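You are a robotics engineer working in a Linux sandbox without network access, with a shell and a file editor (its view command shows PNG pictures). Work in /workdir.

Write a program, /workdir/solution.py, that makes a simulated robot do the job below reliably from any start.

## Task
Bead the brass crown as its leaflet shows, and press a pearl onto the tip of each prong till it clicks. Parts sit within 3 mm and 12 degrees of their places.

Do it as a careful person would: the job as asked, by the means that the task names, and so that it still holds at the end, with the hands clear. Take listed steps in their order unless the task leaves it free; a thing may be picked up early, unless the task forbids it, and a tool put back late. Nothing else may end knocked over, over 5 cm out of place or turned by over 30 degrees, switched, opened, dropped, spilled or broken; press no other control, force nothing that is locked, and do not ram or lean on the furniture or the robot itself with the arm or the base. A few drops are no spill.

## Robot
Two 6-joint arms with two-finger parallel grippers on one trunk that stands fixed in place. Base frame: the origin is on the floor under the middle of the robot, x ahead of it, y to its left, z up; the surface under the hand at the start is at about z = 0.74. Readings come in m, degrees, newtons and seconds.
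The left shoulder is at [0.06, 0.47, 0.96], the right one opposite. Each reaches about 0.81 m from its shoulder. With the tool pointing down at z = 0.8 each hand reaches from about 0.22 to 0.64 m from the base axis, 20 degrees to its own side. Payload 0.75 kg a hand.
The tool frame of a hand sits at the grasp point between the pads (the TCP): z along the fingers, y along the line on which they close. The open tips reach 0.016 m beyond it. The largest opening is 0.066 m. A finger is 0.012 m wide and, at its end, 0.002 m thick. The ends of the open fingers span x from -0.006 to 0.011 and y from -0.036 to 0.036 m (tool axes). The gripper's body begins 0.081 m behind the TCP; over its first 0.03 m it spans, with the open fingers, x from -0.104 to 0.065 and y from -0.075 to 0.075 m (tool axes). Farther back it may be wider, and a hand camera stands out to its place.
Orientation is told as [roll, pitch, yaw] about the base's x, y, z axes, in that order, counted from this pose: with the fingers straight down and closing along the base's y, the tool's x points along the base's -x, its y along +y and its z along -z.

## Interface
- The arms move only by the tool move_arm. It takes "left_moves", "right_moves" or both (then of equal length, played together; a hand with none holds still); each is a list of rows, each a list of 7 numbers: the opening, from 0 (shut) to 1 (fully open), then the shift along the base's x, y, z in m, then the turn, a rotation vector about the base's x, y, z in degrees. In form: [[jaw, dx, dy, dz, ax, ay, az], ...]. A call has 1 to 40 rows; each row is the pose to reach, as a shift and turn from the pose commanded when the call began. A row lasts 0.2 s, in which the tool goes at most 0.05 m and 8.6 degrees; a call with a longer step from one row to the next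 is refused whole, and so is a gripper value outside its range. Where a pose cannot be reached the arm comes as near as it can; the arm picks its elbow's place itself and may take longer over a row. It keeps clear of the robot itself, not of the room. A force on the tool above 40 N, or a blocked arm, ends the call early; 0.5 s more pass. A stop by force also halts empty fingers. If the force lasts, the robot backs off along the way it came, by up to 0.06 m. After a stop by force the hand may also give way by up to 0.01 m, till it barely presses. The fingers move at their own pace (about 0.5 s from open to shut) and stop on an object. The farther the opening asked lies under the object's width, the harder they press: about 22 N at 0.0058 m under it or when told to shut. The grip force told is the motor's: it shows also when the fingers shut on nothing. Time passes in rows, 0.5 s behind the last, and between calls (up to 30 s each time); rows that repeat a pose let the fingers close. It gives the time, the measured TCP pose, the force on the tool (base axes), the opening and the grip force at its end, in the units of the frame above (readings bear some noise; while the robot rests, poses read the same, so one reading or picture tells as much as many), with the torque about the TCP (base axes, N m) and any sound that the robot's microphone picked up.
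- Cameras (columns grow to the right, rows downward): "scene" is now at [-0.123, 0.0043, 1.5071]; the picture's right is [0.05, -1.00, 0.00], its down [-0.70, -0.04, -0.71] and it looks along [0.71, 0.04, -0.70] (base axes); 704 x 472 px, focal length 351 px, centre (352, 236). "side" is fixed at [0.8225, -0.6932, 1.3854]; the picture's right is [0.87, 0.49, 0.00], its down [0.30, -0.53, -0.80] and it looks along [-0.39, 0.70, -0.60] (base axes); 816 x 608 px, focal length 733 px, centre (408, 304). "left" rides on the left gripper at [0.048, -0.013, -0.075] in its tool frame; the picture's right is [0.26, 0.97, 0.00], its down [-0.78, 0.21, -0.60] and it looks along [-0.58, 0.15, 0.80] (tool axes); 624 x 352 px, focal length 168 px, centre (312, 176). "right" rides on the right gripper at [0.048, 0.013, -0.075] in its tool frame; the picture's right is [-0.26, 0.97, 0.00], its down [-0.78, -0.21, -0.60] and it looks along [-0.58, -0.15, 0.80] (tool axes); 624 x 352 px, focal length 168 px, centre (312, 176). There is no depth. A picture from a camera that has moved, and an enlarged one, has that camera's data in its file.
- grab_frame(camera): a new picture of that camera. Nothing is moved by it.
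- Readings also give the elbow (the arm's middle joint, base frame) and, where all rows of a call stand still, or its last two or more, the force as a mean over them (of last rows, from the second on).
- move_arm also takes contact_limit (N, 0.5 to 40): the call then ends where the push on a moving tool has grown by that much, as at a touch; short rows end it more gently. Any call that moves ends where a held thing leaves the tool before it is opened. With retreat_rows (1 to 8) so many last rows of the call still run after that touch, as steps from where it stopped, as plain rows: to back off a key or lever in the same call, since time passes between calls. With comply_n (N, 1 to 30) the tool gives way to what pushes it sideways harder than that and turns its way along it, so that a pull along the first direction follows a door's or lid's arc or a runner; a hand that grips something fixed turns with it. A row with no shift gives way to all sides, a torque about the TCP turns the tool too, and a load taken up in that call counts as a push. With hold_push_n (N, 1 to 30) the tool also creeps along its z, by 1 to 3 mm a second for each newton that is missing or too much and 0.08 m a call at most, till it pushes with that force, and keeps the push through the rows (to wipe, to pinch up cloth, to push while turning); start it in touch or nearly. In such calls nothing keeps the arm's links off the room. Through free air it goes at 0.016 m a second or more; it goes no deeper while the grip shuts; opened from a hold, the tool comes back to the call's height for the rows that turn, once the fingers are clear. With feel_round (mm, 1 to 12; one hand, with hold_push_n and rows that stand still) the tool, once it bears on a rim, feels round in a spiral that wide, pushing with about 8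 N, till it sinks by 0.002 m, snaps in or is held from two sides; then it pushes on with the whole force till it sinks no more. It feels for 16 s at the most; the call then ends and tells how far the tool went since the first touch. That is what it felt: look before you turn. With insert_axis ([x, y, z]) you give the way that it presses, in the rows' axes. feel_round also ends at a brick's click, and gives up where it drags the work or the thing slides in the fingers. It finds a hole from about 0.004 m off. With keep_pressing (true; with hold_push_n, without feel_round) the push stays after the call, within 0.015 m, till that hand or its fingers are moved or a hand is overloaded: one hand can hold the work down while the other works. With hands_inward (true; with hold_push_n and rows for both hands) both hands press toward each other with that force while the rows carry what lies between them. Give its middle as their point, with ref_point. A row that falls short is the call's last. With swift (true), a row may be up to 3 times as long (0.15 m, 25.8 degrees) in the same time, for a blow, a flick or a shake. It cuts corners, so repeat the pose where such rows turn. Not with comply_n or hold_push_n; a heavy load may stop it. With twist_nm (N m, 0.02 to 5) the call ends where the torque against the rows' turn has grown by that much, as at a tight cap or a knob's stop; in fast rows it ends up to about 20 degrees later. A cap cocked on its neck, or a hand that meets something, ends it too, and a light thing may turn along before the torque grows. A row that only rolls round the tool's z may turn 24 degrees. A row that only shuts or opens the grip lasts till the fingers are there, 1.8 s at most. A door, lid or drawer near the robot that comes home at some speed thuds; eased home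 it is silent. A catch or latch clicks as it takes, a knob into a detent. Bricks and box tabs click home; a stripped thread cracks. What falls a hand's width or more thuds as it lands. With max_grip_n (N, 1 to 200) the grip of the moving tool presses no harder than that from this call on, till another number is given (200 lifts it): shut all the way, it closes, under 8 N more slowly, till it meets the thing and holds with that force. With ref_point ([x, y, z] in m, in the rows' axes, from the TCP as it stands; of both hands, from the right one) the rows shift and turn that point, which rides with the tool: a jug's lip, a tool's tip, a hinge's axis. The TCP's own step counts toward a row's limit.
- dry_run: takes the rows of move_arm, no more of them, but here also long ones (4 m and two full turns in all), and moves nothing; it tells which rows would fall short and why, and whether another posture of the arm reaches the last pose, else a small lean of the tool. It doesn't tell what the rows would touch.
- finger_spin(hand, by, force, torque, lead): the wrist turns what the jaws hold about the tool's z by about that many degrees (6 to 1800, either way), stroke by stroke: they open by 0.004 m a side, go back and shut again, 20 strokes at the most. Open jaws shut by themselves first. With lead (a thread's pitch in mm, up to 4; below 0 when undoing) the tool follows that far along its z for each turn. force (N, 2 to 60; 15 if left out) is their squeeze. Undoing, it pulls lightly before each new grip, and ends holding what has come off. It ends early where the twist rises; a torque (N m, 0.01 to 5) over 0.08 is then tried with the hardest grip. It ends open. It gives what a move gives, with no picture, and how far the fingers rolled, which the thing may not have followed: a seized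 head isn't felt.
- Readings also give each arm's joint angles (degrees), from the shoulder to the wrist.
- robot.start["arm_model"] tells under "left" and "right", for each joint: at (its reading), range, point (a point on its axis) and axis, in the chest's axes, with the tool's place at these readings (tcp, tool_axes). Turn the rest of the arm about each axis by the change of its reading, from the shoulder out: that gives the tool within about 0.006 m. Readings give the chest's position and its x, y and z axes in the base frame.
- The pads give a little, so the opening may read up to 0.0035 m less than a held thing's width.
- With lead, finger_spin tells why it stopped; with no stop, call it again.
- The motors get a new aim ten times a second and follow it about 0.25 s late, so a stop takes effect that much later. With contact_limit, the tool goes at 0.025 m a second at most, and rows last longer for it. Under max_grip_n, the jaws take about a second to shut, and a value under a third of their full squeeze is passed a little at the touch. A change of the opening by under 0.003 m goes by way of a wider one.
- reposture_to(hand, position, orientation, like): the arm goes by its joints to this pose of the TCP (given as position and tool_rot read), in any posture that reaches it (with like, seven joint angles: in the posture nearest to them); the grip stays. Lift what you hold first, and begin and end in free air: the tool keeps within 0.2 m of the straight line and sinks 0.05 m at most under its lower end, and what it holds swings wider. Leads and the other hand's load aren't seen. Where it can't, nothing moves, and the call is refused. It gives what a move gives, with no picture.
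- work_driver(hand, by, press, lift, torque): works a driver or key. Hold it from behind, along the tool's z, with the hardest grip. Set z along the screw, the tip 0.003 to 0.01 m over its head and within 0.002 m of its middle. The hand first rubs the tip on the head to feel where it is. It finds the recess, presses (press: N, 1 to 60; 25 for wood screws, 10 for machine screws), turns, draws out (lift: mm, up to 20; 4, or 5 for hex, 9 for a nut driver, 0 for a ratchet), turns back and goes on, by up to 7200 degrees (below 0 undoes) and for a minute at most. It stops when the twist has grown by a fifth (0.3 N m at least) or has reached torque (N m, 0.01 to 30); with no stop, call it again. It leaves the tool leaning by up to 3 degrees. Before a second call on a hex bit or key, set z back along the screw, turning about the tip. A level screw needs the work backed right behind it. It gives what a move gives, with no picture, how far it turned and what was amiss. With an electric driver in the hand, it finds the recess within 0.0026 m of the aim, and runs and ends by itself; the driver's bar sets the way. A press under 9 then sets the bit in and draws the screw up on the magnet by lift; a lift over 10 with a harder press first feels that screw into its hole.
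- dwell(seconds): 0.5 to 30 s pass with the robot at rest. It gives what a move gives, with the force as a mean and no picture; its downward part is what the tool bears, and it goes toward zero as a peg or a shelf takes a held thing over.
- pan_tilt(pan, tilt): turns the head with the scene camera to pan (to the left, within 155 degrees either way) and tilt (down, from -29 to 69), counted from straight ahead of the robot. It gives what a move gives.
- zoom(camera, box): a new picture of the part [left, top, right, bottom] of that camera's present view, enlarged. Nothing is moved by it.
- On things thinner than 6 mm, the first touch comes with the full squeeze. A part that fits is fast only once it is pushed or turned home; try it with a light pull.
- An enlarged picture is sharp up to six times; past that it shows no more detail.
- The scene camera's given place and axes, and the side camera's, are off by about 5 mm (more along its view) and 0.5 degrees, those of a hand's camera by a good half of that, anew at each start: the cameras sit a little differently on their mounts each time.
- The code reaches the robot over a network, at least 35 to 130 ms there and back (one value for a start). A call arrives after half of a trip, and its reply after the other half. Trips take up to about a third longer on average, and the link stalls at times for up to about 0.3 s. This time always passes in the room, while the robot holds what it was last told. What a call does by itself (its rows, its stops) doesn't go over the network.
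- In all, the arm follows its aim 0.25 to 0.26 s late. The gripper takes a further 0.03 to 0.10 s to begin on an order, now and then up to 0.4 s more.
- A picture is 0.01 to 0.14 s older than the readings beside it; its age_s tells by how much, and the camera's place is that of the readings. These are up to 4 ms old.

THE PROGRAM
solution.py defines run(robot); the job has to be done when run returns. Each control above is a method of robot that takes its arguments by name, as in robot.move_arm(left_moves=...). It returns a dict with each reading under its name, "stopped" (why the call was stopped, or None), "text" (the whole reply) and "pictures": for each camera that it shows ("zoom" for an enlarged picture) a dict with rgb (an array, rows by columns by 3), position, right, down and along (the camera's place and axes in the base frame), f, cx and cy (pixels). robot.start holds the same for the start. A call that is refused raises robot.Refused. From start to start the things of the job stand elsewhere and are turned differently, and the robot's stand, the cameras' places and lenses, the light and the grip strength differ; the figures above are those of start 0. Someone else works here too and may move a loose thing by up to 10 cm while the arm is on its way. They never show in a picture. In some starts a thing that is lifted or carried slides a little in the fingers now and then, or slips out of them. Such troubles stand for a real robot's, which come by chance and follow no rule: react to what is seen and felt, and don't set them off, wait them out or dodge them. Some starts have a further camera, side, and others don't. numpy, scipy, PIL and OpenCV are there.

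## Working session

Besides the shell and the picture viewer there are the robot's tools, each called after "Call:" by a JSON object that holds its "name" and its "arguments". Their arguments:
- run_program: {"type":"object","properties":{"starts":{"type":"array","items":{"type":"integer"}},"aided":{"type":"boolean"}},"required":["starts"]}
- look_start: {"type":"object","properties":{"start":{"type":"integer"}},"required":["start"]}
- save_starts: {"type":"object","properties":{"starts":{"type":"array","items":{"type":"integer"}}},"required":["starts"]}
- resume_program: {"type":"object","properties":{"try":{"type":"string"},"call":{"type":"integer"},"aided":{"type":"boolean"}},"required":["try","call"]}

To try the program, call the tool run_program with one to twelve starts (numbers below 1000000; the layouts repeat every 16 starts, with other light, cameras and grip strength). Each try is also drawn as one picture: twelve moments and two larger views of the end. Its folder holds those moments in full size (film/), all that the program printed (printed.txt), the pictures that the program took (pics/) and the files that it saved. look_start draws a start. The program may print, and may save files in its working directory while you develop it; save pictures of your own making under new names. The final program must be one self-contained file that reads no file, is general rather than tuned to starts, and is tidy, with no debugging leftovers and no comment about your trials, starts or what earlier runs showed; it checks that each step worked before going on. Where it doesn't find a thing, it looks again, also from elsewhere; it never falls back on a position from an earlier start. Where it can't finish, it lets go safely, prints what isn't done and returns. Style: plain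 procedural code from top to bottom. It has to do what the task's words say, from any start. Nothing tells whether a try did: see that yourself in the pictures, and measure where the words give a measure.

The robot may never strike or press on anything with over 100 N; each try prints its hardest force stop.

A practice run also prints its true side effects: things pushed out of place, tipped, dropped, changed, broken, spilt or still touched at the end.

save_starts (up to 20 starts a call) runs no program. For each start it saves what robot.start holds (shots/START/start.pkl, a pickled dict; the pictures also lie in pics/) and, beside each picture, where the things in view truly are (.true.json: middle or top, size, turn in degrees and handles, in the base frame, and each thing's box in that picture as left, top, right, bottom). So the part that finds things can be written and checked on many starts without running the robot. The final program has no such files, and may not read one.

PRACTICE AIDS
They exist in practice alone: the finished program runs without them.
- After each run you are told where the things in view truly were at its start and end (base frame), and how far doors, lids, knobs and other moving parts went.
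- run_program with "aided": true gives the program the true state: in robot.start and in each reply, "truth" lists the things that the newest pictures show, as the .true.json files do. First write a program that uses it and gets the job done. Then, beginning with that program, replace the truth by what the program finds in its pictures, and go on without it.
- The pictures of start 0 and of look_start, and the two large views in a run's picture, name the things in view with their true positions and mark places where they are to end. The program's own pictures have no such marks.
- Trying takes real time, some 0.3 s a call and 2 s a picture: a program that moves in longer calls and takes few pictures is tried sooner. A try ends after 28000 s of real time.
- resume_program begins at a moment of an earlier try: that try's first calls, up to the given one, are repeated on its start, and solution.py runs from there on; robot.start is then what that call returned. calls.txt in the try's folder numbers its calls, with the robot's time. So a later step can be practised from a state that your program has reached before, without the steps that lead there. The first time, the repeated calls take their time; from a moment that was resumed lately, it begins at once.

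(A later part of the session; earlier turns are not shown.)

View /workdir/pics/a.png

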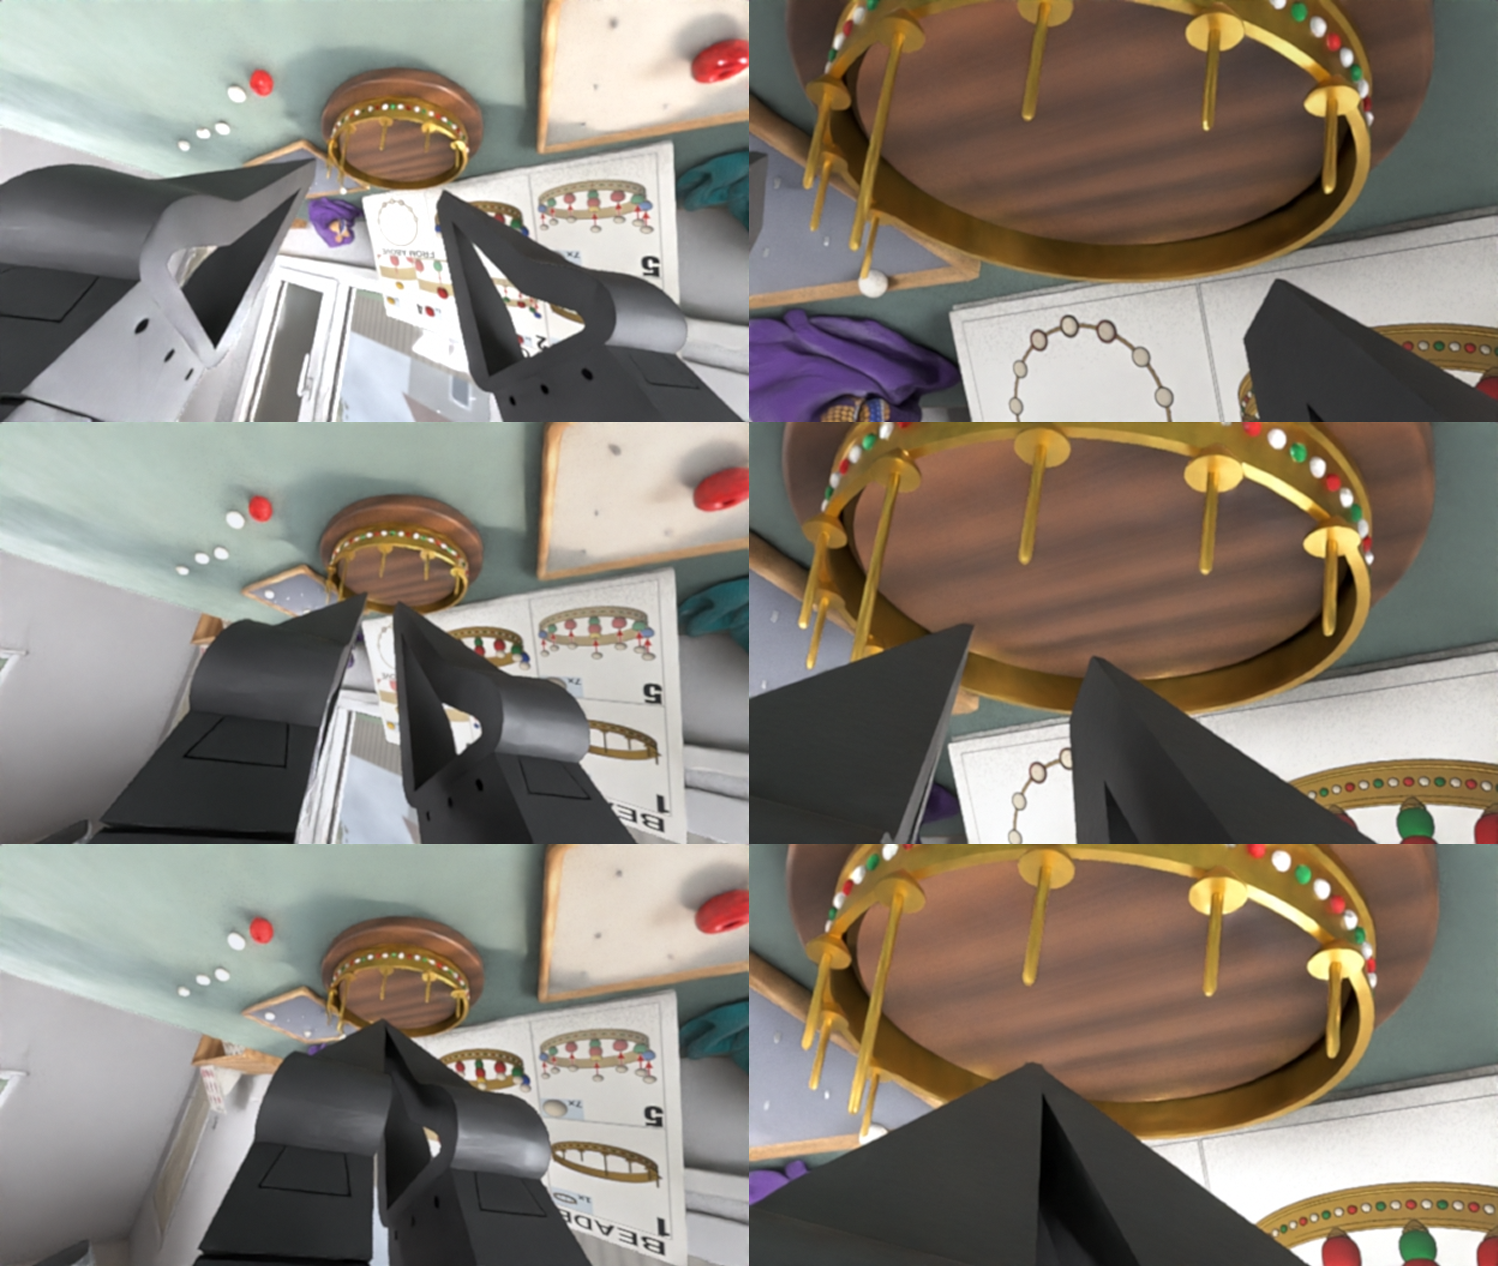

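View /workdir/pics/b.png

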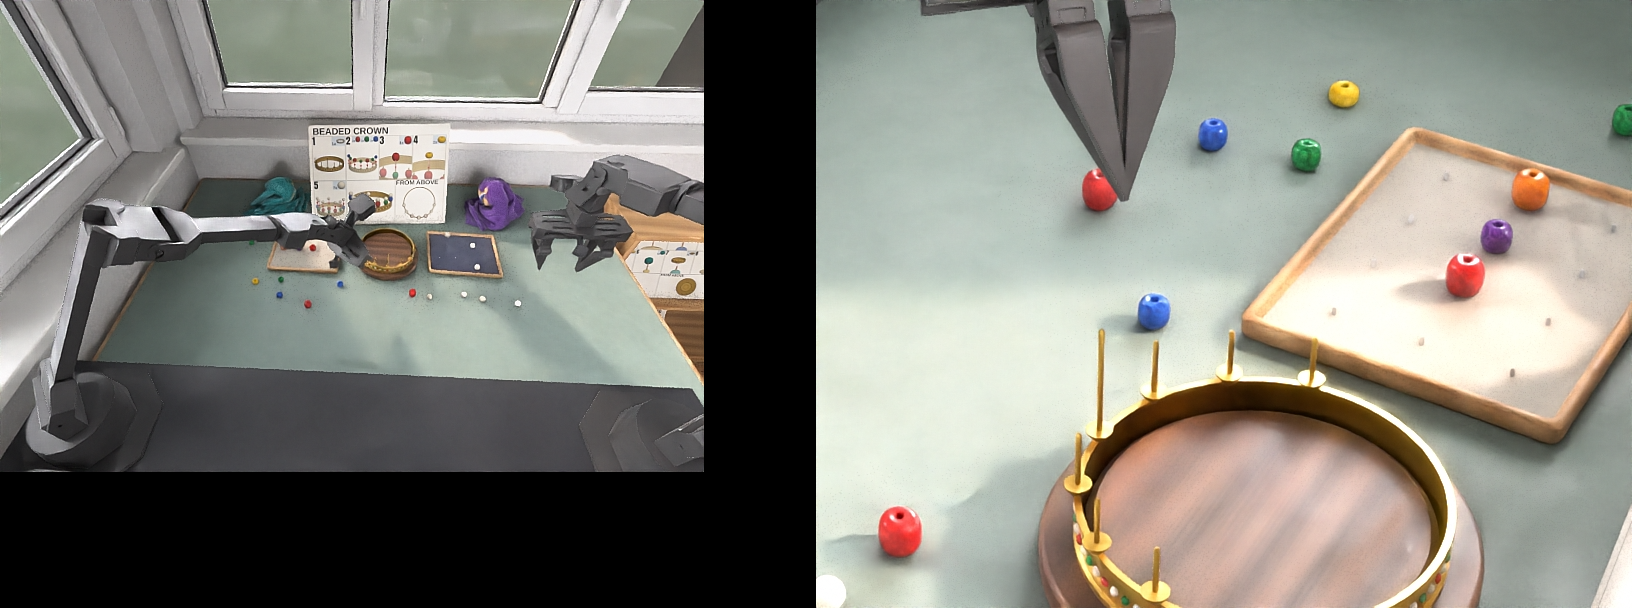

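```bash
cd /workdir; cat > kin.py <<'EOF'
import numpy as np
from scipy.spatial.transform import Rotation as Rot
R0=np.diag([-1.,1,-1])
IDX=[0,1,3,4,5,6]
def pose(r,h):
    return np.array(r[h+'_position']), Rot.from_euler('xyz',r[h+'_tool_rot'],degrees=True).as_matrix()@R0
def ori(az,t): return Rot.from_euler('yz',[-t,az],degrees=True).as_matrix()@R0
def Rx(a): c,s=np.cos(a),np.sin(a); return np.array([[1,0,0],[0,c,-s],[0,s,c]])
def Ry(a): c,s=np.cos(a),np.sin(a); return np.array([[c,0,s],[0,1,0],[-s,0,c]])
def Rz(a): c,s=np.cos(a),np.sin(a); return np.array([[c,-s,0],[s,c,0],[0,0,1]])
def fk(h,q):
    sg=1 if h=='left' else -1
    a=np.radians(q)
    p=np.array([0.06,0.47*sg,0.96]); R=Rz(-sg*a[0])
    P=[p];A=[np.array([0,0,-sg*1.])]
    P.append(p);A.append(R[:,1]); R=R@Ry(a[1]); p=p+R@np.array([0.05955,0,0.3])
    P.append(p);A.append(R[:,1]); R=R@Ry(a[2]-np.radians(90-11.227)); p=p+R@np.array([0.3,0,0])
    P.append(p);A.append(-sg*R[:,0]); R=R@Rx(-sg*a[3])
    P.append(p);A.append(R[:,1]); R=R@Ry(a[4]); 
    P.append(p);A.append(-sg*R[:,0]); R=R@Rx(-sg*a[5]); p=p+R@np.array([0.19974,0,0])
    T=R@np.array([[0,0,1],[0,1,0],[-1,0,0.]])
    J=np.array([np.r_[np.cross(x,p-o),x] for o,x in zip(P,A)]).T*np.pi/180
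    return p,T,J
def ik(h,p,R,q):
    q=np.array(q,float)
    for i in range(20):
        P,T,J=fk(h,q)
        e=np.r_[p-P,0.2*Rot.from_matrix(R@T.T).as_rotvec()]
        J=J*np.array([1,1,1,.2,.2,.2])[:,None]
        q=q+np.linalg.solve(J.T@J+1e-10*np.eye(6),J.T@e)
    return q
EOF
python3 -c "
from kin import *
import pickle
for i in range(4):
  s=pickle.load(open(f'shots/{i}/start.pkl','rb'))
  for h in ('left','right'):
    m=s['arm_model'][h]; q=np.array(m['at'])[IDX]
    p,T,J=fk(h,q); print(q,(p-[0,0,.96]-m['tcp'])*1000,np.abs(T.T-m['tool_axes']).max(), (p-s[h+'_position'])*1000)
"

```

```text
[ 5.287e+01  2.144e+01  7.705e+01 -2.000e-02  8.233e+01  5.260e+01] [-32.0877498   42.40253816 -52.5802915 ] 0.15490979288806622 [-31.8877498   42.20253816 -52.6802915 ]
[5.191e+01 1.594e+01 7.490e+01 7.000e-02 9.011e+01 5.165e+01] [-28.15321788 -35.70312811 -53.85174905] 0.15315901670509077 [-28.15321788 -35.80312811 -54.05174905]
[54.52 28.61 65.63  0.   86.68 54.23] [-28.45227101  39.82586555 -53.31840923] 0.15824929603378102 [-28.25227101  39.82586555 -53.01840923]
[ 3.855e+01 -1.630e+00  9.592e+01  3.000e-02  8.647e+01  3.829e+01] [-38.36105949 -30.44796996 -53.46936765] 0.15332509711977702 [-38.46105949 -30.54796996 -53.46936765]
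[40.96  8.63 84.5   0.14 87.77 40.71] [-36.0767787   31.31641042 -53.60323903] 0.14808843748493425 [-36.0767787   31.31641042 -53.60323903]
[5.258e+01 1.955e+01 6.525e+01 2.000e-02 9.619e+01 5.226e+01] [-23.94980245 -31.0861414  -54.13786693] 0.15425412999203647 [-24.04980245 -30.9861414  -54.13786693]
[ 4.986e+01  4.530e+00  7.826e+01 -4.000e-02  9.801e+01  4.971e+01] [-24.05902297  28.43284406 -54.31178632] 0.14864057946079698 [-24.05902297  28.43284406 -54.51178632]
[5.390e+01 2.541e+01 6.275e+01 3.000e-02 9.279e+01 5.356e+01] [-25.17789826 -34.45742983 -54.0509366 ] 0.157023106347868 [-25.07789826 -34.45742983 -54.1509366 ]
```

```bash
cd /workdir; sed -i 's/np.radians(90-11.227)/np.pi\/2/' kin.py
python3 -c "
from kin import *
import pickle
np.set_printoptions(suppress=True,precision=2,linewidth=200)
for i in range(2):
  s=pickle.load(open(f'shots/{i}/start.pkl','rb'))
  for h in ('left','right'):
    m=s['arm_model'][h]; q=np.array(m['at'])[IDX]
    p,T,J=fk(h,q); print(q,(p-[0,0,.96]-m['tcp'])*1000,np.abs(T.T-m['tool_axes']).max(), (p-s[h+'_position'])*1000)
"
cat > an1.py <<'EOF'
from kin import *
import pickle,cv2
import matplotlib; matplotlib.use('Agg'); import matplotlib.pyplot as plt
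np.set_printoptions(suppress=True,precision=2,linewidth=200)
L=pickle.load(open('runs/003_start0/log.pkl','rb'))
Q=[];C=[]
for e in L:
    if 'r' in e and e['h']=='left':
        q0=np.array(e['r']['left_joint angles'])[IDX]
        Q.append(ik('left',*pose(e['r'],'left'),q0)); C.append(ik('left',e['p'],e['R'],q0))
        Q[-1][3:]=q0[3:]
Q=np.array(Q)[1:];C=np.array(C)[1:]
f,a=plt.subplots(6,1,figsize=(12,12))
for j in range(6): a[j].plot(Q[:,j],'.-');a[j].plot(C[:,j]);a[j].grid()
plt.tight_layout();plt.savefig('pics/a.png',dpi=80)
EOF
python3 an1.py
```

```text
[52.87 21.44 77.05 -0.02 82.33 52.6 ] [-0.02  0.04 -0.04] 0.0008627978320815705 [ 0.18 -0.16 -0.14]
[51.91 15.94 74.9   0.07 90.11 51.65] [-0.14  0.04  0.  ] 0.0009452253702265274 [-0.14 -0.06 -0.2 ]
[54.52 28.61 65.63  0.   86.68 54.23] [-0.09  0.03  0.06] 0.0008854588439216864 [0.11 0.03 0.36]
[38.55 -1.63 95.92  0.03 86.47 38.29] [-0.1   0.04  0.01] 0.000799071913449011 [-0.2  -0.06  0.01]Traceback (most recent call last):
  File "/workdir/an1.py", line 3, in <module>
    import matplotlib; matplotlib.use('Agg'); import matplotlib.pyplot as plt
    ^^^^^^^^^^^^^^^^^
ModuleNotFoundError: No module named 'matplotlib'
```

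```bash
cd /workdir; cat > plot.py <<'EOF'
import cv2,numpy as np
COL=[(200,0,0),(0,0,220),(0,150,0),(150,0,150),(0,150,150),(0,0,0)]
def panel(series,title='',W=1100,H=190,line=True):
    im=np.full((H,W,3),255,np.uint8)
    S=[(np.arange(len(s)),np.array(s)) if not isinstance(s,tuple) else (np.array(s[0]),np.array(s[1])) for s in series]
    x0=min(x.min() for x,y in S);x1=max(x.max() for x,y in S);y0=min(y.min() for x,y in S);y1=max(y.max() for x,y in S)+1e-9
    f=lambda x,y:(int(60+(x-x0)/(x1-x0+1e-9)*(W-70)),int(H-18-(y-y0)/(y1-y0)*(H-30)))
    for t in np.linspace(y0,y1,5):
        cv2.line(im,f(x0,t),f(x1,t),(220,220,220));cv2.putText(im,f'{t:.2f}',(2,f(x0,t)[1]+4),0,0.4,(0,0,0))
    for t in np.linspace(x0,x1,9): cv2.putText(im,f'{t:.1f}',(f(t,y0)[0]-15,H-3),0,0.4,(0,0,0))
    for k,(x,y) in enumerate(S):
        pts=[f(a,b) for a,b in zip(x,y)]
        if line: cv2.polylines(im,[np.array(pts)],False,COL[k%6],1,cv2.LINE_AA)
        for p in pts: cv2.circle(im,p,2,COL[k%6],-1)
    cv2.putText(im,title,(70,14),0,0.5,(0,0,0))
    return im
EOF
sed -i '/matplotlib/d; /^f,a=/,$d' an1.py; cat >> an1.py <<'EOF'
from plot import *
cv2.imwrite('pics/a.png',np.vstack([panel([Q[:,j],C[:,j]],f'j{j}') for j in range(6)]))
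# pictures vs readings
pics=[e for e in L if 'pic' in e and e['tag']]
g0=cv2.cvtColor(pics[0]['pic']['rgb'],cv2.COLOR_RGB2GRAY)
pts=cv2.goodFeaturesToTrack(g0,60,0.05,10,mask=np.pad(np.ones((170,400),np.uint8),((100,82),(100,124))))
def ray(p,uv):
    d=np.c_[(uv[:,0]-p['cx'])/p['f'],(uv[:,1]-p['cy'])/p['f'],np.ones(len(uv))]@np.array([p['right'],p['down'],p['along']]);return d
def proj(p,X):
    c=(X-p['position'])@np.array([p['right'],p['down'],p['along']]).T;return c[:,:2]/c[:,2:]*p['f']+[p['cx'],p['cy']]
p0=pics[0]['pic'];d=ray(p0,pts[:,0]);X=p0['position']+d*((0.775-p0['position'][2])/d[:,2:])
for e in pics:
    g=cv2.cvtColor(e['pic']['rgb'],cv2.COLOR_RGB2GRAY);pr=proj(e['pic'],X).astype(np.float32)
    q,st,er=cv2.calcOpticalFlowPyrLK(g0,g,pts,pr[:,None].copy(),flags=cv2.OPTFLOW_USE_INITIAL_FLOW)
    print(e['tag'],'pred move',np.median(pr-pts[:,0],0),'resid px',np.median(q[:,0]-pr,0))
print(np.linalg.norm(X-p0['position'],axis=1).mean(),p0['f'])
EOF
python3 an1.py
```

```text
u4 pred move [-0.04 -0.05] resid px [0.04 0.05]
u8 pred move [  8.02 -11.09] resid px [-1.81  0.31]
u4 pred move [-3.55 23.39] resid px [-0.92  0.1 ]
u0 pred move [-11.65  47.97] resid px [-0.13 -1.89]
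u-4 pred move [-24.44  82.69] resid px [ 1.6  -2.11]
u-8 pred move [-30.1   88.22] resid px [ 1.03 -1.78]
u-4 pred move [-24.26  67.24] resid px [ 1.14 -1.97]
u0 pred move [-12.35  29.21] resid px [-0.02 -0.4 ]
v4 pred move [-20.97  24.52] resid px [ 0.56 -0.56]
v8 pred move [-33.04  18.92] resid px [1.01 0.15]
v4 pred move [-34.91  18.19] resid px [0.77 0.04]
v0 pred move [-18.94  20.57] resid px [-0.15  0.55]
v-4 pred move [-5.26 24.83] resid px [ 0.67 -0.53]
v-8 pred move [ 8.87 28.75] resid px [-0.38 -2.05]
v-4 pred move [11.46 27.25] resid px [ 0.35 -0.73]
v0 pred move [-3.47 22.52] resid px [-0.39 -0.62]
w4 pred move [-7.11 28.8 ] resid px [-0.2  -1.09]
w8 pred move [-11.63  34.32] resid px [ 0.02 -0.57]
w4 pred move [-12.03  30.21] resid px [ 1.19 -0.64]
w0 pred move [-5.8  17.62] resid px [-0.78 -1.06]
w-4 pred move [-3.44  9.84] resid px [-0.88 -0.19]
w-8 pred move [-4.89 17.94] resid px [-0.35 -0.87]
w-4 pred move [-6.96 24.55] resid px [-0.42 -0.69]
w0 pred move [-10.96  33.36] resid px [ 0.2  -1.91]
0.1876084647055047 671.0
```

View /workdir/pics/a.png

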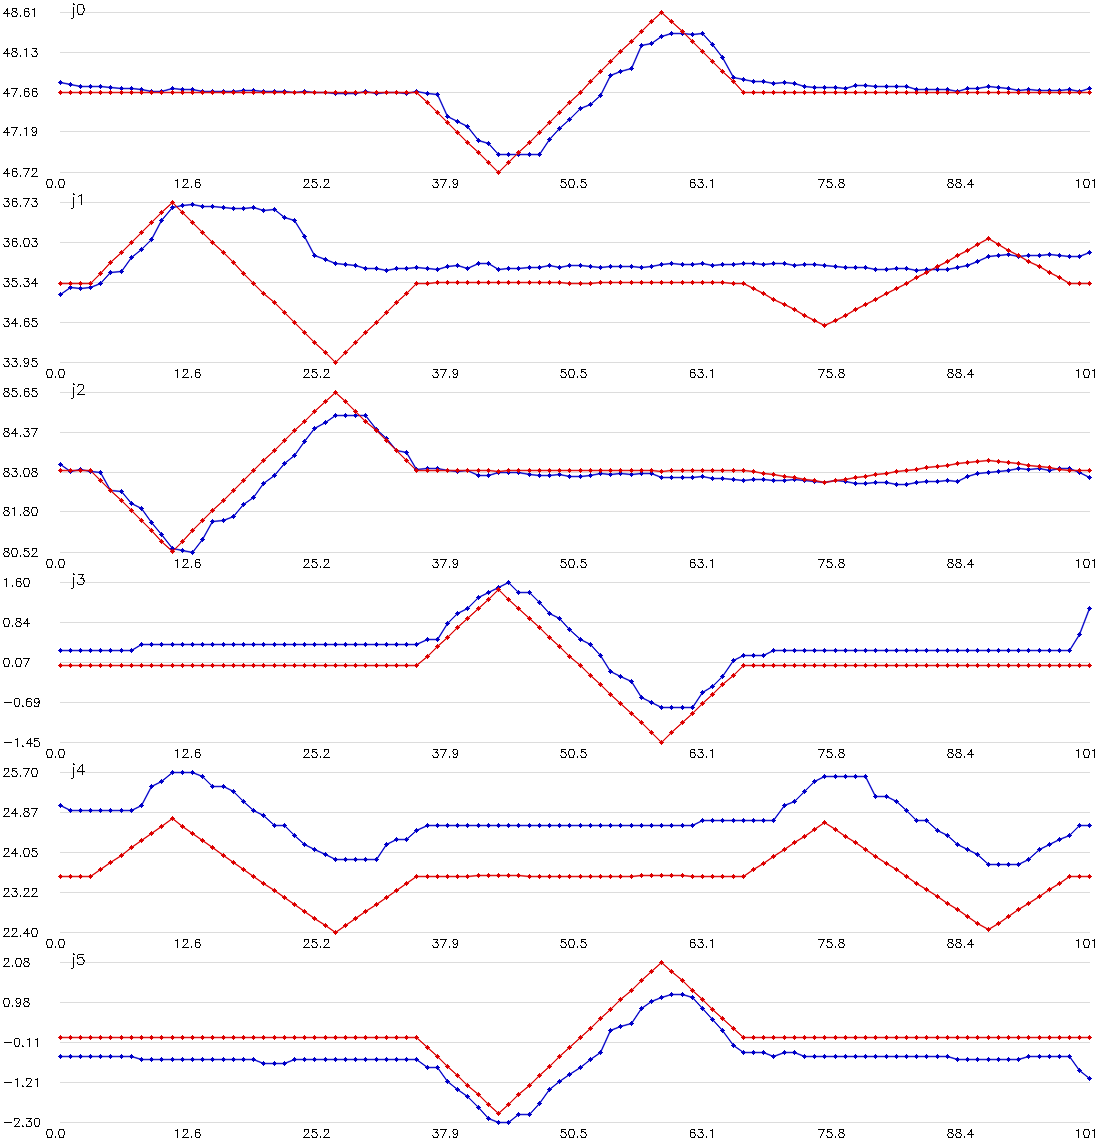

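```bash
cd /workdir; cat > body.py <<'EOF'
import pickle,time
LOG=[]
def run(robot):
    s=robot.start
    cmd={h:[pose(s,h)[0],R0.copy()] for h in ('left','right')}
    def play(h,poses,jaw=1,tag='',**kw):
        rows=[[jaw]+list(map(float,np.r_[p-cmd[h][0],Rot.from_matrix(R@cmd[h][1].T).as_rotvec(degrees=True)])) for p,R in poses]
        r=robot.move_arm(**{h+'_moves':rows},**kw)
        cmd[h]=list(poses[-1])
        LOG.append(dict(tag=tag,h=h,p=cmd[h][0],R=cmd[h][1],wall=time.time(),r={k:v for k,v in r.items() if k!='pictures'}))
        return r
    def go(h,p,R,jaw=1,tag=''):
        dp=np.array(p)-cmd[h][0]; rv=Rot.from_matrix(R@cmd[h][1].T).as_rotvec(degrees=True)
        n=max(1,int(np.ceil(max(np.linalg.norm(dp)/0.03,np.linalg.norm(rv)/7))))
        return play(h,[(cmd[h][0]+dp*(i+1)/n,Rot.from_rotvec(rv*(i+1)/n,degrees=True).as_matrix()@cmd[h][1]) for i in range(n)],jaw,tag)
    def gq(h,qs,jaw=1,tag=''): return play(h,[fk(h,q)[:2] for q in qs],jaw,tag)
    go('right',[0.33,-0.35,1.0],R0)
    p0=np.array([0.49,0.04,0.93]); az=np.degrees(np.arctan2(p0[1]-0.47,p0[0]-0.06))
    R=ori(az,38)
    r=go('left',p0,R)
    q0=ik('left',p0,R,np.array(r['left_joint angles'])[IDX])
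    rng=np.random.default_rng(0)
    B=np.array([0.8,2.5,-1.5,1.5,-1.5,1.5])
    for nm,prof in (('fast',[1,1,0]),('slow',[1,1,.8,.6,.4,.2,0]),('ease',[1,1,.5,.25,.12,.05,0]),('dith',[1,-.9,.8,-.7,.6,-.5,.4,-.3,.2,-.1,0])):
        for k in range(14):
            q=q0+rng.uniform(-.3,.3,6)
            sc=0.45 if nm=='dith' else 1
            gq('left',[q-B*a*sc for a in prof],tag=nm)
    for k in range(6): gq('left',[q],tag='rest')
    for k in range(3): gq('left',[q]*5,tag='rest5')
    for j in (0.5,0.25,0.3,0.25,0.5,1): gq('left',[q]*4,jaw=j,tag='jaw')
    for k in range(3):
        r=robot.dwell(seconds=3);LOG.append(dict(tag='dwell',h='left',p=cmd['left'][0],R=cmd['left'][1],wall=time.time(),r={k:v for k,v in r.items() if k!='pictures'}))
    t=time.time(); robot.zoom(camera='left',box=[260,60,416,148]); print('zoom',time.time()-t)
    t=time.time(); robot.grab_frame(camera='left'); print('grab',time.time()-t)
    t=time.time(); robot.zoom(camera='scene',box=[260,60,416,148]); print('zoom scene',time.time()-t)
    t=time.time(); r=robot.reposture_to(hand='left',position=[0.45,0.1,0.95],orientation=[0,-38,-45]); print(r['text'],time.time()-t)
    pickle.dump(LOG,open('log.pkl','wb'))
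EOF
cat kin.py body.py > solution.py
cat >> kin.py <<'EOF'
def joints(r,h):
    q0=np.array(r[h+'_joint angles'])[IDX]; p,R=pose(r,h); q=q0.copy()
    W=np.r_[np.ones(3)/0.00008,np.ones(3)/np.radians(0.05)]
    for i in range(3):
        P,T,J=fk(h,q)
        e=np.r_[p-P,Rot.from_matrix(R@T.T).as_rotvec()]*W
        q=q+np.linalg.lstsq(np.vstack([J*W[:,None],np.eye(6)/0.03]),np.r_[e,(q0-q)/0.03],rcond=None)[0]
    return q
EOF
```

```text
(no output)
```

Call:
{"name": "run_program", "arguments": {"starts": [0]}}

```text
start 0: the program ran to its end; ended at 150 s after 80 calls; force stops 0; side effects: none; picture: runs/004_start0/film.png
truly, at the start (base frame, m): blue crown bead middle [0.414, 0.231, 0.747], turned -51.0 degrees; green crown bead middle [0.465, 0.237, 0.747], turned 153.0 degrees; red crown bead middle [0.388, 0.153, 0.749], turned 123.0 degrees; green crown bead middle [0.602, 0.353, 0.747], turned 108.0 degrees; red crown bead middle [0.435, -0.115, 0.749], turned -16.0 degrees; yellow crown bead middle [0.458, 0.307, 0.745], turned -120.0 degrees; red crown bead middle [0.579, 0.165, 0.756], turned 46.0 degrees; green crown bead middle [0.661, 0.337, 0.747], turned 171.0 degrees; blue crown bead middle [0.457, 0.076, 0.747], turned 129.0 degrees; pearl middle [0.61, -0.303, 0.753], turned -147.0 degrees; pearl middle [0.528, -0.3, 0.753], turned 169.0 degrees; pearl middle [0.426, -0.294, 0.747], turned 79.0 degrees; pearl middle [0.654, -0.236, 0.753], turned -150.0 degrees; pearl middle [0.438, -0.249, 0.747], turned -5.0 degrees; pearl middle [0.427, -0.159, 0.747], turned 171.0 degrees; pearl middle [0.416, -0.381, 0.747], turned 136.0 degrees
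truly, at the end (base frame, m): blue crown bead middle [0.414, 0.231, 0.747], turned -51.0 degrees; green crown bead middle [0.465, 0.237, 0.747], turned 153.0 degrees; red crown bead middle [0.388, 0.153, 0.749], turned 123.0 degrees; green crown bead middle [0.602, 0.353, 0.747], turned 108.0 degrees; red crown bead middle [0.435, -0.115, 0.749], turned -16.0 degrees; yellow crown bead middle [0.458, 0.307, 0.745], turned -120.0 degrees; red crown bead middle [0.579, 0.165, 0.756], turned 47.0 degrees; green crown bead middle [0.661, 0.337, 0.747], turned 171.0 degrees; blue crown bead middle [0.457, 0.076, 0.747], turned 129.0 degrees; pearl middle [0.61, -0.303, 0.753], turned -147.0 degrees; pearl middle [0.528, -0.3, 0.753], turned 169.0 degrees; pearl middle [0.426, -0.294, 0.747], turned 79.0 degrees; pearl middle [0.654, -0.236, 0.753], turned -150.0 degrees; pearl middle [0.438, -0.249, 0.747], turned -5.0 degrees; pearl middle [0.427, -0.159, 0.747], turned 171.0 degrees; pearl middle [0.416, -0.381, 0.747], turned 136.0 degrees
zoom 4.851677179336548
grab 3.634352207183838
zoom scene 5.828568696975708
time: 150.2
left_position: [0.4482, 0.1, 0.9314]
left_tool_rot: [0.2, -35.8, -45.5]
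left_force: [9.3, -10.8, -2.4]
left_torque: [0.3, 0.15, -0.03]
left_finger_gap: 0.0662
left_grip_force: 0.0
left_joint angles: [43.2, 18.2, 0.0, 98.1, 2.4, 28.0, -4.1]
left_elbow: [0.1696, 0.3682, 1.2265]
right_position: [0.3289, -0.3491, 1.0033]
right_tool_rot: [-0.1, 0.5, 0.1]
right_force: [0.3, 0.4, -0.1]
right_torque: [0.04, 0.02, 0.0]
right_finger_gap: 0.0659
right_grip_force: 0.1
right_joint angles: [24.1, -10.6, 0.0, 112.7, 0.2, 78.5, 23.9]
right_elbow: [0.0664, -0.4673, 1.2663]
chest position: [-0.0, 0.0001, 0.96]
chest axes: [[1.0, 0.0, 0.0], [0.0, 1.0, 0.0], [0.0, 0.0, 1.0]]
head pan, tilt: [2.9, 44.6] 1.1407201290130615
```

```bash
cd /workdir; cat > an2.py <<'EOF'
from kin import *
import pickle,cv2,sys
from plot import *
np.set_printoptions(suppress=True,precision=2,linewidth=200)
L=pickle.load(open(sys.argv[1]+'/log.pkl','rb'))
E=[];T=[]
for e in L[2:]:
    q=joints(e['r'],'left'); c=ik('left',e['p'],e['R'],q); E.append(q-c);T.append(e['tag'])
E=np.array(E);T=np.array(T)
for t in dict.fromkeys(T): print(t,E[T==t].mean(0),E[T==t].std(0))
print('wall/sim',(L[-1]['wall']-L[2]['wall']),(L[-1]['r']['time']-L[2]['r']['time']),len(L))
cv2.imwrite('pics/a.png',np.vstack([panel([E[:,j]],f'j{j}',H=150) for j in range(6)]))
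EOF
python3 an2.py runs/004_start0
```

```text
fast [-0.2  -0.05 -0.18  0.32  1.55 -0.95] [0.07 0.08 0.18 0.26 0.22 0.32]
slow [-0.24 -0.01 -0.23  0.58  1.53 -0.92] [0.06 0.05 0.13 0.21 0.14 0.24]
ease [-0.23  0.04 -0.35  0.56  1.49 -0.91] [0.05 0.08 0.14 0.2  0.13 0.22]
dith [-0.06  0.64 -0.65  0.73  1.33 -0.91] [0.05 0.15 0.13 0.21 0.09 0.23]
rest [-0.01  0.89 -0.82  0.7   1.36 -0.81] [0.   0.   0.03 0.   0.02 0.  ]
rest5 [-0.03  0.88 -0.89  0.69  1.37 -0.82] [0.   0.01 0.01 0.   0.   0.  ]
jaw [-0.04  0.86 -0.85  0.69  1.36 -0.82] [0.   0.01 0.05 0.   0.18 0.  ]
dwell [-0.06  0.79 -0.75  0.69  1.33 -0.82] [0.01 0.02 0.02 0.   0.04 0.  ]
wall/sim 151.74566650390625 142.6 76
```

View /workdir/pics/a.png

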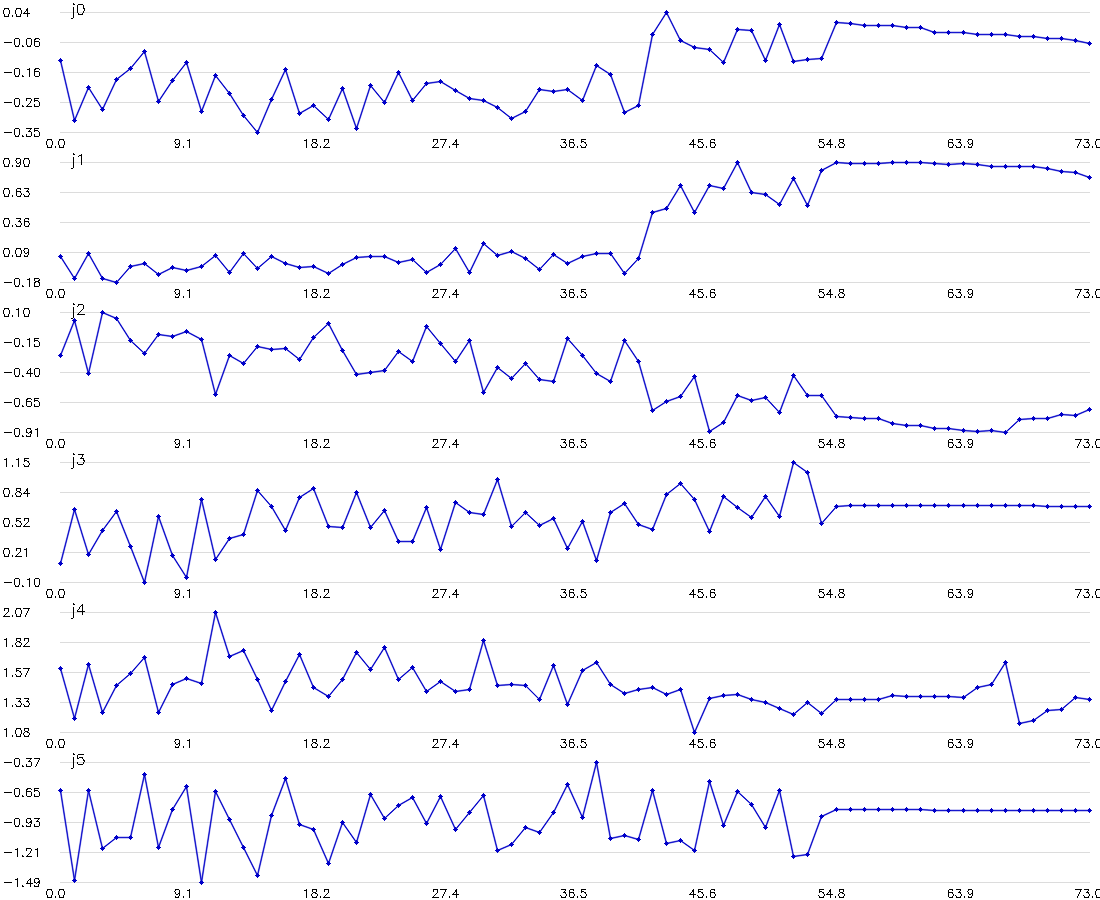

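```bash
cd /workdir; cat > exp.py <<'EOF'
import pickle,time
LOG=[]
class X:
    def __init__(s,robot):
        s.robot=robot; s.cmd={h:[pose(robot.start,h)[0],R0.copy()] for h in ('left','right')}; s.last=robot.start
    def play(s,h,poses,jaw=1,tag='',**kw):
        cmd=s.cmd
        rows=[[jaw]+list(map(float,np.r_[p-cmd[h][0],Rot.from_matrix(R@cmd[h][1].T).as_rotvec(degrees=True)])) for p,R in poses]
        r=s.robot.move_arm(**{h+'_moves':rows},**kw)
        cmd[h]=list(poses[-1]); s.last=r
        LOG.append(dict(tag=tag,h=h,p=cmd[h][0],R=cmd[h][1],wall=time.time(),r={k:v for k,v in r.items() if k!='pictures'}))
        return r
    def go(s,h,p,R,jaw=1,tag='',**kw):
        cmd=s.cmd
        dp=np.array(p)-cmd[h][0]; rv=Rot.from_matrix(R@cmd[h][1].T).as_rotvec(degrees=True)
        n=max(1,int(np.ceil(max(np.linalg.norm(dp)/0.04,np.linalg.norm(rv)/8))))
        return s.play(h,[(cmd[h][0]+dp*(i+1)/n,Rot.from_rotvec(rv*(i+1)/n,degrees=True).as_matrix()@cmd[h][1]) for i in range(n)],jaw,tag,**kw)
    def gq(s,h,qs,jaw=1,tag='',**kw): return s.play(h,[fk(h,q)[:2] for q in qs],jaw,tag,**kw)
    def pic(s,cam,box=None,tag=''):
        r=s.robot.zoom(camera=cam,box=[float(b) for b in box]) if box is not None else s.robot.grab_frame(camera=cam)
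        p=list(r['pictures'].values())[0]
        LOG.append(dict(tag=tag,cam=cam,pic=p,truth=r.get('truth'),state={k:v for k,v in s.last.items() if k!='pictures'}))
        return p
    def save(s): pickle.dump(LOG,open('log.pkl','wb'))
def rad(h,p,t):
    return ori(np.degrees(np.arctan2(p[1]-(0.47 if h=='left' else -0.47),p[0]-0.06)),t)
EOF
cat > body.py <<'EOF'
def run(robot):
    x=X(robot); t0=time.time()
    for h,sg in (('left',1),('right',-1)):
        p=[0.33,0.42*sg,1.0]; x.go(h,p,rad(h,p,38))
    r=robot.pan_tilt(pan=0,tilt=48)
    P=x.pic('scene')
    def proj(p,X):
        c=(np.array(X)-p['position'])@np.array([p['right'],p['down'],p['along']]).T;return c[:2]/c[2]*p['f']+[p['cx'],p['cy']]
    for y in (0.31,0,-0.31):
        c=proj(P,[0.51,y,0.75]); w=P['f']*0.19; x.pic('scene',[c[0]-w,c[1]-w*.67,c[0]+w,c[1]+w*.67],tag='tile')
    for h,sg in (('left',1),('right',-1)):
        for a,b,z,t in ((.3,.3,.9,38),(.45,.35,.86,38),(.55,.3,.86,38),(.4,.2,.86,38),(.3,.1,.86,38),(.35,-.05,.88,38),(.35,.1,.95,15),(.42,.1,.88,25),(.5,.12,.9,45),(.52,.06,.9,38),(.47,.02,.89,38)):
            p=[a,b*sg,z]; x.go(h,p,rad(h,p,t),jaw=1); x.pic(h,tag='full')
            if b<0.13 and a>0.4: x.pic(h,[200,20,440,155],tag='crown')
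        p=[0.33,0.42*sg,1.0]; x.go(h,p,rad(h,p,38))
    x.save(); print(time.time()-t0, t0)
EOF
cat kin.py exp.py body.py > solution.py
```

```text
(no output)
```

Call:
{"name": "run_program", "arguments": {"starts": [0,1,6,13], "aided": true}}

```text
start 0: the program ran to its end; ended at 46 s after 61 calls; force stops 0; side effects: none; picture: runs/005_start0/film.png
truly, at the start (base frame, m): blue crown bead middle [0.414, 0.231, 0.747], turned -51.0 degrees; green crown bead middle [0.465, 0.237, 0.747], turned 153.0 degrees; red crown bead middle [0.388, 0.153, 0.749], turned 123.0 degrees; green crown bead middle [0.602, 0.353, 0.747], turned 108.0 degrees; red crown bead middle [0.435, -0.115, 0.749], turned -16.0 degrees; yellow crown bead middle [0.458, 0.307, 0.745], turned -120.0 degrees; red crown bead middle [0.579, 0.165, 0.756], turned 46.0 degrees; green crown bead middle [0.661, 0.337, 0.747], turned 171.0 degrees; blue crown bead middle [0.457, 0.076, 0.747], turned 129.0 degrees; pearl middle [0.61, -0.303, 0.753], turned -147.0 degrees; pearl middle [0.528, -0.3, 0.753], turned 169.0 degrees; pearl middle [0.426, -0.294, 0.747], turned 79.0 degrees; pearl middle [0.654, -0.236, 0.753], turned -150.0 degrees; pearl middle [0.438, -0.249, 0.747], turned -5.0 degrees; pearl middle [0.427, -0.159, 0.747], turned 171.0 degrees; pearl middle [0.416, -0.381, 0.747], turned 136.0 degrees
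truly, at the end (base frame, m): blue crown bead middle [0.414, 0.231, 0.747], turned -51.0 degrees; green crown bead middle [0.465, 0.237, 0.747], turned 153.0 degrees; red crown bead middle [0.388, 0.153, 0.749], turned 123.0 degrees; green crown bead middle [0.602, 0.353, 0.747], turned 108.0 degrees; red crown bead middle [0.435, -0.115, 0.749], turned -16.0 degrees; yellow crown bead middle [0.458, 0.307, 0.745], turned -120.0 degrees; red crown bead middle [0.579, 0.165, 0.756], turned 47.0 degrees; green crown bead middle [0.661, 0.337, 0.747], turned 171.0 degrees; blue crown bead middle [0.457, 0.076, 0.747], turned 129.0 degrees; pearl middle [0.61, -0.303, 0.753], turned -147.0 degrees; pearl middle [0.528, -0.3, 0.753], turned 169.0 degrees; pearl middle [0.426, -0.294, 0.747], turned 79.0 degrees; pearl middle [0.654, -0.236, 0.753], turned -150.0 degrees; pearl middle [0.438, -0.249, 0.747], turned -5.0 degrees; pearl middle [0.427, -0.159, 0.747], turned 171.0 degrees; pearl middle [0.416, -0.381, 0.747], turned 136.0 degrees
187.35851001739502 1797880256.1620612

start 1: the program ran to its end; ended at 43 s after 61 calls; force stops 0; side effects: none; picture: runs/005_start1/film.png
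truly, at the start (base frame, m): blue crown bead middle [0.443, 0.0, 0.747], turned -33.0 degrees; green crown bead middle [0.461, 0.233, 0.747], turned -12.0 degrees; red crown bead middle [0.349, -0.014, 0.749], turned 34.0 degrees; green crown bead middle [0.625, 0.233, 0.753], turned 29.0 degrees; red crown bead middle [0.711, 0.217, 0.749], turned -167.0 degrees; yellow crown bead middle [0.405, -0.043, 0.745], turned -97.0 degrees; red crown bead middle [0.351, 0.092, 0.749], turned -162.0 degrees; green crown bead middle [0.489, 0.352, 0.747], turned 40.0 degrees; blue crown bead middle [0.363, 0.281, 0.747], turned 117.0 degrees; pearl middle [0.451, -0.342, 0.747], turned -137.0 degrees; pearl middle [0.404, -0.259, 0.747], turned 87.0 degrees; pearl middle [0.445, -0.045, 0.747], turned 18.0 degrees; pearl middle [0.515, -0.229, 0.753], turned 89.0 degrees; pearl middle [0.645, -0.41, 0.747], turned 67.0 degrees; pearl middle [0.348, -0.225, 0.747], turned -60.0 degrees; pearl middle [0.547, -0.361, 0.753], turned 21.0 degrees
truly, at the end (base frame, m): blue crown bead middle [0.443, 0.0, 0.747], turned -33.0 degrees; green crown bead middle [0.461, 0.233, 0.747], turned -12.0 degrees; red crown bead middle [0.349, -0.014, 0.749], turned 34.0 degrees; green crown bead middle [0.625, 0.233, 0.753], turned 29.0 degrees; red crown bead middle [0.711, 0.217, 0.749], turned -167.0 degrees; yellow crown bead middle [0.405, -0.043, 0.745], turned -97.0 degrees; red crown bead middle [0.351, 0.092, 0.749], turned -162.0 degrees; green crown bead middle [0.489, 0.352, 0.747], turned 40.0 degrees; blue crown bead middle [0.363, 0.281, 0.747], turned 117.0 degrees; pearl middle [0.451, -0.342, 0.747], turned -137.0 degrees; pearl middle [0.404, -0.259, 0.747],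 turned 87.0 degrees; pearl middle [0.445, -0.045, 0.747], turned 18.0 degrees; pearl middle [0.515, -0.229, 0.753], turned 89.0 degrees; pearl middle [0.645, -0.41, 0.747], turned 67.0 degrees; pearl middle [0.348, -0.225, 0.747], turned -60.0 degrees; pearl middle [0.547, -0.361, 0.753], turned 21.0 degrees
185.2435920238495 1797880250.2158434

start 6: the program ran to its end; ended at 48 s after 61 calls; force stops 0; side effects: none; picture: runs/005_start6/film.png
truly, at the start (base frame, m): blue crown bead middle [0.632, 0.227, 0.753], turned -58.0 degrees; green crown bead middle [0.388, 0.1, 0.747], turned 159.0 degrees; red crown bead middle [0.533, 0.227, 0.755], turned -101.0 degrees; green crown bead middle [0.461, 0.121, 0.747], turned 29.0 degrees; red crown bead middle [0.65, 0.097, 0.755], turned 40.0 degrees; yellow crown bead middle [0.414, 0.186, 0.745], turned -31.0 degrees; red crown bead middle [0.533, 0.123, 0.755], turned -166.0 degrees; green crown bead middle [0.401, -0.076, 0.747], turned 176.0 degrees; blue crown bead middle [0.54, 0.365, 0.747], turned 151.0 degrees; pearl middle [0.682, -0.265, 0.747], turned -44.0 degrees; pearl middle [0.429, -0.442, 0.747], turned -37.0 degrees; pearl middle [0.628, -0.314, 0.753], turned -64.0 degrees; pearl middle [0.507, -0.243, 0.753], turned 87.0 degrees; pearl middle [0.406, -0.005, 0.747], turned 63.0 degrees; pearl middle [0.4, -0.336, 0.747], turned 162.0 degrees; pearl middle [0.438, -0.367, 0.747], turned 159.0 degrees
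truly, at the end (base frame, m): blue crown bead middle [0.632, 0.227, 0.753], turned -58.0 degrees; green crown bead middle [0.388, 0.1, 0.747], turned 159.0 degrees; red crown bead middle [0.533, 0.227, 0.755], turned -101.0 degrees; green crown bead middle [0.461, 0.121, 0.747], turned 29.0 degrees; red crown bead middle [0.65, 0.097, 0.755], turned 40.0 degrees; yellow crown bead middle [0.414, 0.186, 0.745], turned -31.0 degrees; red crown bead middle [0.533, 0.123, 0.755], turned -166.0 degrees; green crown bead middle [0.401, -0.076, 0.747], turned 176.0 degrees; blue crown bead middle [0.54, 0.365, 0.747], turned 151.0 degrees; pearl middle [0.682, -0.265, 0.747], turned -44.0 degrees; pearl middle [0.429, -0.442, 0.747], turned -37.0 degrees; pearl middle [0.628, -0.314, 0.753], turned -64.0 degrees; pearl middle [0.507, -0.243, 0.753], turned 87.0 degrees; pearl middle [0.406, -0.005, 0.747], turned 63.0 degrees; pearl middle [0.4, -0.336, 0.747], turned 162.0 degrees; pearl middle [0.438, -0.367, 0.747], turned 159.0 degrees
192.0547354221344 1797880249.4466662

start 13: the program ran to its end; ended at 46 s after 61 calls; force stops 0; side effects: none; picture: runs/005_start13/film.png
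truly, at the start (base frame, m): blue crown bead middle [0.613, 0.332, 0.747], turned 60.0 degrees; green crown bead middle [0.655, 0.369, 0.747], turned -18.0 degrees; red crown bead middle [0.423, 0.092, 0.749], turned 166.0 degrees; green crown bead middle [0.575, 0.337, 0.747], turned 130.0 degrees; red crown bead middle [0.517, 0.159, 0.755], turned 157.0 degrees; yellow crown bead middle [0.462, 0.158, 0.745], turned -13.0 degrees; red crown bead middle [0.551, 0.073, 0.749], turned 29.0 degrees; green crown bead middle [0.619, 0.116, 0.753], turned 63.0 degrees; blue crown bead middle [0.412, -0.171, 0.747], turned -79.0 degrees; pearl middle [0.385, -0.311, 0.747], turned 1.0 degrees; pearl middle [0.527, -0.317, 0.753], turned 124.0 degrees; pearl middle [0.327, -0.226, 0.747], turned -135.0 degrees; pearl middle [0.529, -0.242, 0.753], turned 164.0 degrees; pearl middle [0.412, -0.216, 0.747], turned -128.0 degrees; pearl middle [0.58, -0.463, 0.747], turned -10.0 degrees; pearl middle [0.548, -0.183, 0.753], turned 16.0 degrees
truly, at the end (base frame, m): blue crown bead middle [0.613, 0.332, 0.747], turned 60.0 degrees; green crown bead middle [0.655, 0.369, 0.747], turned -18.0 degrees; red crown bead middle [0.423, 0.092, 0.749], turned 166.0 degrees; green crown bead middle [0.575, 0.337, 0.747], turned 130.0 degrees; red crown bead middle [0.517, 0.159, 0.755], turned 157.0 degrees; yellow crown bead middle [0.462, 0.158, 0.745], turned -13.0 degrees; red crown bead middle [0.551, 0.073, 0.749], turned 29.0 degrees; green crown bead middle [0.619, 0.116, 0.753], turned 63.0 degrees; blue crown bead middle [0.412, -0.171, 0.747], turned -79.0 degrees; pearl middle [0.385, -0.311, 0.747], turned 1.0 degrees; pearl middle [0.527, -0.317, 0.753], turned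 124.0 degrees; pearl middle [0.327, -0.226, 0.747], turned -135.0 degrees; pearl middle [0.529, -0.242, 0.753], turned 164.0 degrees; pearl middle [0.412, -0.216, 0.747], turned -128.0 degrees; pearl middle [0.58, -0.463, 0.747], turned -10.0 degrees; pearl middle [0.548, -0.183, 0.753], turned 16.0 degrees
190.184152841568 1797880249.6694365
```

```bash
cd /workdir; tail -n 3 runs/00[5-8]*/printed.txt
```

```text
==> runs/005_start0/printed.txt <==
187.35851001739502 1797880256.1620612

==> runs/005_start1/printed.txt <==
185.2435920238495 1797880250.2158434

==> runs/005_start13/printed.txt <==
190.184152841568 1797880249.6694365

==> runs/005_start6/printed.txt <==
192.0547354221344 1797880249.4466662
```

```bash
cd /workdir; cat > an3.py <<'EOF'
from kin import *
import pickle,cv2,sys
from scipy.optimize import least_squares
np.set_printoptions(suppress=True,precision=2,linewidth=200)
def camR(p): return np.array([p['right'],p['down'],p['along']]).T
def obs(e):
    p=e['pic'];X=[];U=[]
    T=e['truth']; T=T['things'] if isinstance(T,dict) else T
    for t in T:
        b=t.get('box')
        if b is None: continue
        H,W=p['rgb'].shape[:2]
        if b[0]<2 or b[1]<2 or b[2]>W-3 or b[3]>H-3: continue
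        X.append(t['centre']);U.append([(b[0]+b[2])/2,(b[1]+b[3])/2])
    return np.array(X),np.array(U)
if __name__=='__main__':
  for st in (0,6):
    L=pickle.load(open(f'runs/005_start{st}/log.pkl','rb'))
    for e in L:
        if 'pic' in e and e['tag'] in('full','tile',''):
            p=e['pic'];X,U=obs(e)
            if len(X)<5: continue
            def res(x):
                R=Rot.from_rotvec(x[3:]).as_matrix()@camR(p);c=(X-p['position']-x[:3])@R
                return (c[:,:2]/c[:,2:]*p['f']+[p['cx'],p['cy']]-U).ravel()
            s=least_squares(res,np.zeros(6),loss='soft_l1',f_scale=0.7)
            h=e['cam']
            print(st,h,len(X),'dp',s.x[:3]*1000,'dr',np.degrees(s.x[3:]),'rms %.2f'%np.median(np.abs(s.fun)),np.array(e['state'][h+'_joint angles'])[IDX] if h!='scene' else '')
EOF
python3 an3.py; python3 -c "
import pickle
L=pickle.load(open('runs/005_start0/log.pkl','rb'))
e=[e for e in L if 'pic' in e][5]; print(str(e['truth'])[:700])"
```

```text
[{'name': 'blue crown bead', 'centre': [0.414, 0.231, 0.747], 'size': [0.016, 0.015, 0.015], 'yaw': -51.0, 'tilt': 0, 'foot_top_z': [0.74, 0.755]}, {'name': 'green crown bead', 'centre': [0.465, 0.237, 0.747], 'size': [0.016, 0.015, 0.015], 'yaw': 153.0, 'tilt': 0, 'foot_top_z': [0.74, 0.755]}, {'name': 'red crown bead', 'centre': [0.388, 0.153, 0.749], 'size': [0.019, 0.018, 0.019], 'yaw': 123.0, 'tilt': 0, 'foot_top_z': [0.74, 0.759]}, {'name': 'green crown bead', 'centre': [0.602, 0.353, 0.747], 'size': [0.016, 0.015, 0.015], 'yaw': 108.0, 'tilt': 0, 'foot_top_z': [0.74, 0.755]}, {'name': 'red crown bead', 'centre': [0.435, -0.115, 0.749], 'size': [0.019, 0.018, 0.019], 'yaw': -16.0, 'til
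```

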